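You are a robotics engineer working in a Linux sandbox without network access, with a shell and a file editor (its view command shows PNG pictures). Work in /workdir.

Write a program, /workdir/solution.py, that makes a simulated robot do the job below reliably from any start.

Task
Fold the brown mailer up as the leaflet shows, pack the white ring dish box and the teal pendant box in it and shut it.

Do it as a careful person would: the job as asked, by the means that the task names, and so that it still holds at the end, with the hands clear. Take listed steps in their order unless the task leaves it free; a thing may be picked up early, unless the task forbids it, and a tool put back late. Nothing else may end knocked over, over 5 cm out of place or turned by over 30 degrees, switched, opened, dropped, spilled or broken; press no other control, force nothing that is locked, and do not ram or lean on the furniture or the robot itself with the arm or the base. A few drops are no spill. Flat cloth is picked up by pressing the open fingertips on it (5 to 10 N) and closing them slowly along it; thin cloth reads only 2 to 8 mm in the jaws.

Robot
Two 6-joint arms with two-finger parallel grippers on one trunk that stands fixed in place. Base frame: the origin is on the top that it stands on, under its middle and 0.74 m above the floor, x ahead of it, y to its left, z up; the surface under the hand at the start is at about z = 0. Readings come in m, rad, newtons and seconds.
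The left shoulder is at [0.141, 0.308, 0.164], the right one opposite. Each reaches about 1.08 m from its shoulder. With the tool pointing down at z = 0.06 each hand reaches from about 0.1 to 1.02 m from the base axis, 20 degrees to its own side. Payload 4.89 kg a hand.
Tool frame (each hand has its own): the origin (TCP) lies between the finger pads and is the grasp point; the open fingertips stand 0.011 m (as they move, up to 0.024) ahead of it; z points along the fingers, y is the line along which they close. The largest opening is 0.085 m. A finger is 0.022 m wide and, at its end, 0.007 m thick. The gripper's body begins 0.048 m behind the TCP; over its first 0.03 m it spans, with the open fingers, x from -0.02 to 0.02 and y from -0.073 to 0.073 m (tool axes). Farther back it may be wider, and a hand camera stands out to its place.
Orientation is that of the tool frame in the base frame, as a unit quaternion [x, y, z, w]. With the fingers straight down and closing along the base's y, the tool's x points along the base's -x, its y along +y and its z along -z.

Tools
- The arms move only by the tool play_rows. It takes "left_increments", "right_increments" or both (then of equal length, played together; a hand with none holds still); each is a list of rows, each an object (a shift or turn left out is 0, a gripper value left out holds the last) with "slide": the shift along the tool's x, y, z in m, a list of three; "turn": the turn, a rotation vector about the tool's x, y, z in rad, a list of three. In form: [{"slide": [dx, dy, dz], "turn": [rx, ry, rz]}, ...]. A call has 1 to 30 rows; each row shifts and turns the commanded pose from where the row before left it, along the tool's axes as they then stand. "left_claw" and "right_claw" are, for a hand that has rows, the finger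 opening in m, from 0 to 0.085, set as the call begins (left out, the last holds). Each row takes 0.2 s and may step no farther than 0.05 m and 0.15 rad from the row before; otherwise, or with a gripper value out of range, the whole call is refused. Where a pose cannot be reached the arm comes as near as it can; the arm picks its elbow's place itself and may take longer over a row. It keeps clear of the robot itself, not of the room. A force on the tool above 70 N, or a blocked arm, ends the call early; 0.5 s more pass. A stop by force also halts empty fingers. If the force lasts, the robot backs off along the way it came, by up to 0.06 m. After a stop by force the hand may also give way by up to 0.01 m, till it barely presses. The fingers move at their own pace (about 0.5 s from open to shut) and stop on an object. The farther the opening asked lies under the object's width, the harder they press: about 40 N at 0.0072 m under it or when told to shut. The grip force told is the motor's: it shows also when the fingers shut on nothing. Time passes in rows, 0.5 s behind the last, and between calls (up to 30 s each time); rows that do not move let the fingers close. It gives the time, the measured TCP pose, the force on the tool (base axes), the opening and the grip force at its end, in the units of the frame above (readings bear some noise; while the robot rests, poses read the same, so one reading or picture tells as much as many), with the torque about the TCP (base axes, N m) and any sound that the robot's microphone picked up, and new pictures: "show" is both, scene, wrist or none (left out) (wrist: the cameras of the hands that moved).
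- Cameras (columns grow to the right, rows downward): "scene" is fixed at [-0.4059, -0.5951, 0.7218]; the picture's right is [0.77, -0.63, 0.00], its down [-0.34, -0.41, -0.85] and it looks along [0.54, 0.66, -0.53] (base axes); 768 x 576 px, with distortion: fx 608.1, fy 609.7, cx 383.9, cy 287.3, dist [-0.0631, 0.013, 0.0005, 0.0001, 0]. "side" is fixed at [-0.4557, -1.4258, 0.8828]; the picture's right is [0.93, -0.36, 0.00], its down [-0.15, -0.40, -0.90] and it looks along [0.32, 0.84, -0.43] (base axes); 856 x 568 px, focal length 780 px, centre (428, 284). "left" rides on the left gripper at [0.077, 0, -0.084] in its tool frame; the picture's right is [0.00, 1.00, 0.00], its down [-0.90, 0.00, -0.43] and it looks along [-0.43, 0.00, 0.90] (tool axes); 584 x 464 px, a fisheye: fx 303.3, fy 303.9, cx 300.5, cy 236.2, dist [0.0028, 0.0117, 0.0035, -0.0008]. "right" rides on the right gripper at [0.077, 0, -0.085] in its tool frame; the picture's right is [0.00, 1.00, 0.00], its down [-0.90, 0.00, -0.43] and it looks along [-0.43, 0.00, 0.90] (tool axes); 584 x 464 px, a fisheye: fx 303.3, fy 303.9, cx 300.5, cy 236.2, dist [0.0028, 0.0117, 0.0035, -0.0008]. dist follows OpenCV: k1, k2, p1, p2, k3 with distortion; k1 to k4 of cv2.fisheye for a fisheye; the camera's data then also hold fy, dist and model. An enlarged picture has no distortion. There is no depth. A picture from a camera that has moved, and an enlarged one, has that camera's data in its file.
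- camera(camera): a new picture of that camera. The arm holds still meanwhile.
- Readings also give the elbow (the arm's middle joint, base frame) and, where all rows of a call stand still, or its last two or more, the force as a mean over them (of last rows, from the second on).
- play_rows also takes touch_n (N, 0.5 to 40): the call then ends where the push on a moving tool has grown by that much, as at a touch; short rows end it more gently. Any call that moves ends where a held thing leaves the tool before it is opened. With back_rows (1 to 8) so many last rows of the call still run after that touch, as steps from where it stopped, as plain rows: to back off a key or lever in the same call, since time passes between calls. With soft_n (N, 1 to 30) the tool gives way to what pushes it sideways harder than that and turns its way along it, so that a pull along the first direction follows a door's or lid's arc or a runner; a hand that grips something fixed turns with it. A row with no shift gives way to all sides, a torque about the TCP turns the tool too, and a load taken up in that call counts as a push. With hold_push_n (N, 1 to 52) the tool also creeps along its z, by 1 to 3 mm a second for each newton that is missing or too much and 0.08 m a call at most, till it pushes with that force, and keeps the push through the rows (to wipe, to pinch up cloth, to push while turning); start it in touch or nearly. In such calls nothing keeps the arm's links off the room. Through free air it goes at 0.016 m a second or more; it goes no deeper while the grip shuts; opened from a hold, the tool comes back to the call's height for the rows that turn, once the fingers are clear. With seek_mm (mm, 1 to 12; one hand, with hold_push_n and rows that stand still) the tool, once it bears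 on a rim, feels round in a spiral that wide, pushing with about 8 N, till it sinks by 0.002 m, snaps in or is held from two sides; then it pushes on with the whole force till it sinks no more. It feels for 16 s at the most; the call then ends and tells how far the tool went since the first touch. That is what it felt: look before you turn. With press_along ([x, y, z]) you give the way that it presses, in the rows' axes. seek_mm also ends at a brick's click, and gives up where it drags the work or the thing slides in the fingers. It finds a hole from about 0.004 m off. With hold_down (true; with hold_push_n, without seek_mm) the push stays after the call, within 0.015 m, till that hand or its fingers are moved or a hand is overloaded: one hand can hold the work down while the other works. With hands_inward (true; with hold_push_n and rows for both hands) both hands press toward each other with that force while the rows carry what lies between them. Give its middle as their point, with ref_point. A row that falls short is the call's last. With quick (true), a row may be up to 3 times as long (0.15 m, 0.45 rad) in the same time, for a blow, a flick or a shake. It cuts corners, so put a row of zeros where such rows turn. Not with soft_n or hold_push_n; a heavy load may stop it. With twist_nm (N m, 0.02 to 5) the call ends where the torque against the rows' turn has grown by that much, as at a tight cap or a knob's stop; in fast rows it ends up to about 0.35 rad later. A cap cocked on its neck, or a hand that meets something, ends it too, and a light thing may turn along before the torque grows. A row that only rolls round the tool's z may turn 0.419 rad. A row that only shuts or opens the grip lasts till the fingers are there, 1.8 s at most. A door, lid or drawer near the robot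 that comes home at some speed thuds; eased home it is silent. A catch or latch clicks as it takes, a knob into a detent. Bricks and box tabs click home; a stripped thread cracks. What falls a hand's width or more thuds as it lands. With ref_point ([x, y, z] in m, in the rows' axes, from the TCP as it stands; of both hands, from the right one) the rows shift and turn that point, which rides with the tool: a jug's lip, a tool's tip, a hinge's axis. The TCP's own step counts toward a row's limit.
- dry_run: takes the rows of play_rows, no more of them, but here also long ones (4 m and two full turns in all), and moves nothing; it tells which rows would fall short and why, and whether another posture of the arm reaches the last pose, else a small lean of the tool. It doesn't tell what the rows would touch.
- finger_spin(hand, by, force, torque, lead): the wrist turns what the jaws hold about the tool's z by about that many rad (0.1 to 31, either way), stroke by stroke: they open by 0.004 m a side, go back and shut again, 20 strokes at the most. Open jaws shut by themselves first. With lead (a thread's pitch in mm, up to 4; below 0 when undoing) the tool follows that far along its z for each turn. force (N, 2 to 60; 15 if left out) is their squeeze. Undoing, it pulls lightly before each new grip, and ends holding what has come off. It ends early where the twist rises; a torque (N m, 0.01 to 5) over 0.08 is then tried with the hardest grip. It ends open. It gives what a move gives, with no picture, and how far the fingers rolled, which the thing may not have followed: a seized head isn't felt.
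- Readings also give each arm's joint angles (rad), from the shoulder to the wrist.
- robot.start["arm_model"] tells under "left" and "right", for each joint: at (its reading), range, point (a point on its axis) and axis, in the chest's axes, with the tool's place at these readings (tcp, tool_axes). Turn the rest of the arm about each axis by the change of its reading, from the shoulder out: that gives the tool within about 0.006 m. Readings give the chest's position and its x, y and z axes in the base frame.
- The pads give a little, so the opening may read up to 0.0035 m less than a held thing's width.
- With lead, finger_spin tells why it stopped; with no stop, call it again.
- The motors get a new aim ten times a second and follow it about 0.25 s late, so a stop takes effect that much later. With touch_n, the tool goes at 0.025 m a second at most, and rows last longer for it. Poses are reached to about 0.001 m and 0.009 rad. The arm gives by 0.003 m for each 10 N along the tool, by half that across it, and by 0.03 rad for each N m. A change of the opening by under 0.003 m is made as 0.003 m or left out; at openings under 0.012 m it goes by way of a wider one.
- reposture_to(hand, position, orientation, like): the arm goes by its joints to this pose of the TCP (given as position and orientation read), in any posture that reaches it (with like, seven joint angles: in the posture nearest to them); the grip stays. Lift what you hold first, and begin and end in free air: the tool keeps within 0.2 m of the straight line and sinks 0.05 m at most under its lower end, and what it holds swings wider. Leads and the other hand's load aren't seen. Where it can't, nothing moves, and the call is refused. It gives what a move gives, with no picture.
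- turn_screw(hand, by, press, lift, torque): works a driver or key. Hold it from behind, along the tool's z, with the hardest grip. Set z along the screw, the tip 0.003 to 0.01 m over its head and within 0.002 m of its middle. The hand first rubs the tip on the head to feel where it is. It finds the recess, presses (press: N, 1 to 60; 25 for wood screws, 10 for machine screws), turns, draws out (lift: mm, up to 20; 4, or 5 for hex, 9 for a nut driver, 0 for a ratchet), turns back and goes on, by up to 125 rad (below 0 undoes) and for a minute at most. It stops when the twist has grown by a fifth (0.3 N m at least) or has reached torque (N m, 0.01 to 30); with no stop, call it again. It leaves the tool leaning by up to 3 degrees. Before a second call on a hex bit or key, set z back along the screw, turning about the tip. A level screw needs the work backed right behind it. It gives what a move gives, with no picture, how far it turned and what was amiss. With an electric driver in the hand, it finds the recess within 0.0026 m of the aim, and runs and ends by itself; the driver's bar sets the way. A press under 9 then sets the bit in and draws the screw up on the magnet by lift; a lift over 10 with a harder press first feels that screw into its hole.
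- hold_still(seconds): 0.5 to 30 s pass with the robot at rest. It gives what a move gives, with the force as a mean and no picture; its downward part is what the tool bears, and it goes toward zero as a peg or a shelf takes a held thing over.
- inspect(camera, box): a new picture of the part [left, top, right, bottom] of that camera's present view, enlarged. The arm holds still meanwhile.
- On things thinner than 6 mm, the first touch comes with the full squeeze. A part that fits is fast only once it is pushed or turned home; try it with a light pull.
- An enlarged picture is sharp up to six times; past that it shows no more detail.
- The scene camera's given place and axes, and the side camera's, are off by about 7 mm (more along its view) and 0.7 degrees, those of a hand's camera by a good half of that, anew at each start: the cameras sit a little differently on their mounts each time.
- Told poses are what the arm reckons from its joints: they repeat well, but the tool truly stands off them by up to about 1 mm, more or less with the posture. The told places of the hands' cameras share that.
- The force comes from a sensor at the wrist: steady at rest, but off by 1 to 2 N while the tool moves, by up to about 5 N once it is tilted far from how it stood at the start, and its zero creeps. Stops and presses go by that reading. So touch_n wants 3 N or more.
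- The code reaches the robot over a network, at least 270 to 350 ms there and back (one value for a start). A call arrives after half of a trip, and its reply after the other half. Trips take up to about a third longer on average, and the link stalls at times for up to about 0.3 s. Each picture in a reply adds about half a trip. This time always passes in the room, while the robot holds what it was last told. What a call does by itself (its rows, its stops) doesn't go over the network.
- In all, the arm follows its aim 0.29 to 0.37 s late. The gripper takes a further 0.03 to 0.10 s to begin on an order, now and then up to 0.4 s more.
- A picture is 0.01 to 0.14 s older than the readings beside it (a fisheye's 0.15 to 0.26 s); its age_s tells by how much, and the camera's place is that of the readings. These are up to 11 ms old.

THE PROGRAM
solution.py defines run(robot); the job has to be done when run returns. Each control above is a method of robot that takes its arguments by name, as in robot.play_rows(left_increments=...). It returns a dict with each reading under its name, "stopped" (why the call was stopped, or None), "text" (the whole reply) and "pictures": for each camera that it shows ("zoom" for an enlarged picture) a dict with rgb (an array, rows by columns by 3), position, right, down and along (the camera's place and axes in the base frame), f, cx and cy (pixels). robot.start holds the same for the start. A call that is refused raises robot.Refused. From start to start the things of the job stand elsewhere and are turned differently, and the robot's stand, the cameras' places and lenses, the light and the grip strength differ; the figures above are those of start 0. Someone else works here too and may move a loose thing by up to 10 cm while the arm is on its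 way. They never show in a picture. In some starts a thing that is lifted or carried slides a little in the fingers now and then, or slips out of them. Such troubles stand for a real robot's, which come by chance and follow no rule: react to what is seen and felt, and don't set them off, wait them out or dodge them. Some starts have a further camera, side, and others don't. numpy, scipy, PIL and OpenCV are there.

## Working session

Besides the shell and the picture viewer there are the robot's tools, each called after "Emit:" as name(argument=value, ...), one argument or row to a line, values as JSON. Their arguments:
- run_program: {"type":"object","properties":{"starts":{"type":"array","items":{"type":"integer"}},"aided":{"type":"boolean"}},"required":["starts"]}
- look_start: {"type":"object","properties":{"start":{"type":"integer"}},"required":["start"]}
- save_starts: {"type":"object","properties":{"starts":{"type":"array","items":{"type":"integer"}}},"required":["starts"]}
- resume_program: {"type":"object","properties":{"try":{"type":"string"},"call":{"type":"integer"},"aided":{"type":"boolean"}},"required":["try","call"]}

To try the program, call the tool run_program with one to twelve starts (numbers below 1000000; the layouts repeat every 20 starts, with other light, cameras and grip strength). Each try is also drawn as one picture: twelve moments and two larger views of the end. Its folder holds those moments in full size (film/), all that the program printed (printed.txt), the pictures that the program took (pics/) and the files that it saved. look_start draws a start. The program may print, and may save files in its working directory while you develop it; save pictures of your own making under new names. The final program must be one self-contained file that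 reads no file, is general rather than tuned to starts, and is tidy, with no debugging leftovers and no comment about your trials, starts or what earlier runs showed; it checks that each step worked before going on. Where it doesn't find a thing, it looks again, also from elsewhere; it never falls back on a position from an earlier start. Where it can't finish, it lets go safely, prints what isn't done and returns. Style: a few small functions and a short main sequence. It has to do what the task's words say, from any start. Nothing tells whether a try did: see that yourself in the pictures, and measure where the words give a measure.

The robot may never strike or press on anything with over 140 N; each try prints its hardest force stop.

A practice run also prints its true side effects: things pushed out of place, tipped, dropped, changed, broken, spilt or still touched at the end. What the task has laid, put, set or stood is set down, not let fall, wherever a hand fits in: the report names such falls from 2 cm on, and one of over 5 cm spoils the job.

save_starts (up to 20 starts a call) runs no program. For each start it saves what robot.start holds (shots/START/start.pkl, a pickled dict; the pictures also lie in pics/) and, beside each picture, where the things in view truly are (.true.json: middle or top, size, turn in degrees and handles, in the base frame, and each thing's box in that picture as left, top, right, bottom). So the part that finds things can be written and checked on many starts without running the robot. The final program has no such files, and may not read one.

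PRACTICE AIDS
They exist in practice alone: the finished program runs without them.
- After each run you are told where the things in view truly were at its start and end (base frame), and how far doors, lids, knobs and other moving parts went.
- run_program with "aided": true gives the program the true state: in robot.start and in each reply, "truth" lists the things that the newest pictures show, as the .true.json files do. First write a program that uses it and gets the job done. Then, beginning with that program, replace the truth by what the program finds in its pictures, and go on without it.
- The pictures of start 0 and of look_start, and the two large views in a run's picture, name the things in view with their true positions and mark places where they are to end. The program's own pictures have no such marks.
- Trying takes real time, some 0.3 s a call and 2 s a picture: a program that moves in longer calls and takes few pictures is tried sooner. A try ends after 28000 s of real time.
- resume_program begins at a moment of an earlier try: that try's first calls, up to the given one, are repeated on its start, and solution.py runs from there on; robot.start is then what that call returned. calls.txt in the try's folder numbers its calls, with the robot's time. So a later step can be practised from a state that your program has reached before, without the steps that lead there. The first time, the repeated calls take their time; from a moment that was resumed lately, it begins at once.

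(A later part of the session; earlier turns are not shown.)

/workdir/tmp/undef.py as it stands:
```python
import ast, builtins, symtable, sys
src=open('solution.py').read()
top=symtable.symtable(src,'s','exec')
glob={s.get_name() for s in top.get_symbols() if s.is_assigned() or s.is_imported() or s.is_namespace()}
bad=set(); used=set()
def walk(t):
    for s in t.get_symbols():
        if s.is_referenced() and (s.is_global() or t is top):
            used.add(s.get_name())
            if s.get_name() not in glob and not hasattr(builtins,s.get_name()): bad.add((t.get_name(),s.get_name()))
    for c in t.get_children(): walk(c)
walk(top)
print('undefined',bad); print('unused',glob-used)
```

View /workdir/tmp/chk062.png

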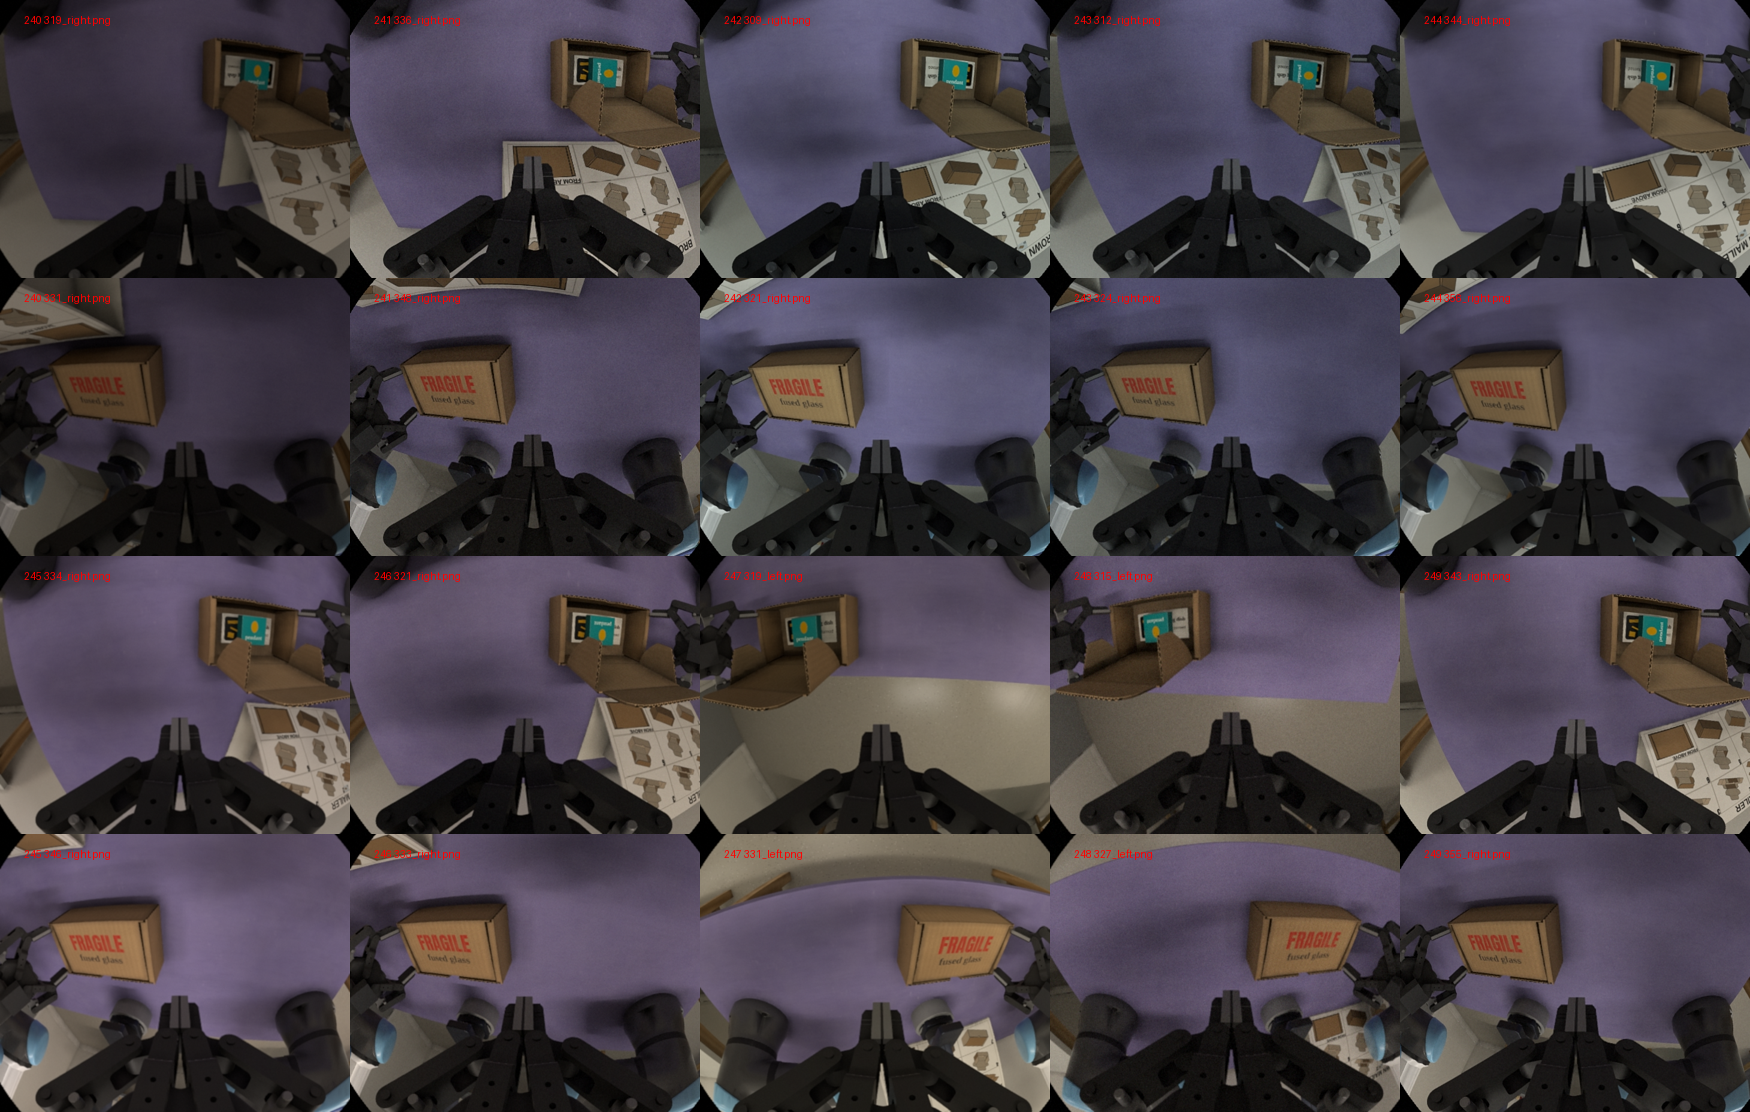

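```bash
cd /workdir && grep -nEi "truth|open\(|pickle|\.save|imwrite|debug|todo|start [0-9]|trial|earlier run" solution.py; grep -n "print(" solution.py; sed -n '/^def run/,$p' solution.py; python tmp/undef.py
```

```text
573:def footprint(slabs, origin=GRID[0, 0, :2], size=GRID.shape[:2]):
586:        rims = bands(footprint(slabs_at((0, 0, yaw)), -half * CELL, (2 * half + 1,) * 2), 4)
703:        self.table = grown(bare, 2) | grown(footprint(sum((self.slabs(*known) for known in self.places.items()), [])), 8)
855:    return ~grown(footprint(taken), 0.08 / CELL) & ~grown(~scene.table, 0.06 / CELL) & (abs(GRID[..., 1]) > 0.15)
1486:        print(f"Stopped: {trouble}. Not done: {'; '.join(step.__doc__ for step in to_do)}.")
def run(robot):
    arms = Arms(robot)
    scene, to_do = Scene(arms), list(STEPS)
    try:
        while to_do:
            to_do[0](arms, scene)
            to_do.pop(0)
    except (Failed, robot.Refused) as trouble:
        print(f"Stopped: {trouble}. Not done: {'; '.join(step.__doc__ for step in to_do)}.")
    let_go(arms, 0.26)
undefined set()
unused {'run', '_'}
```

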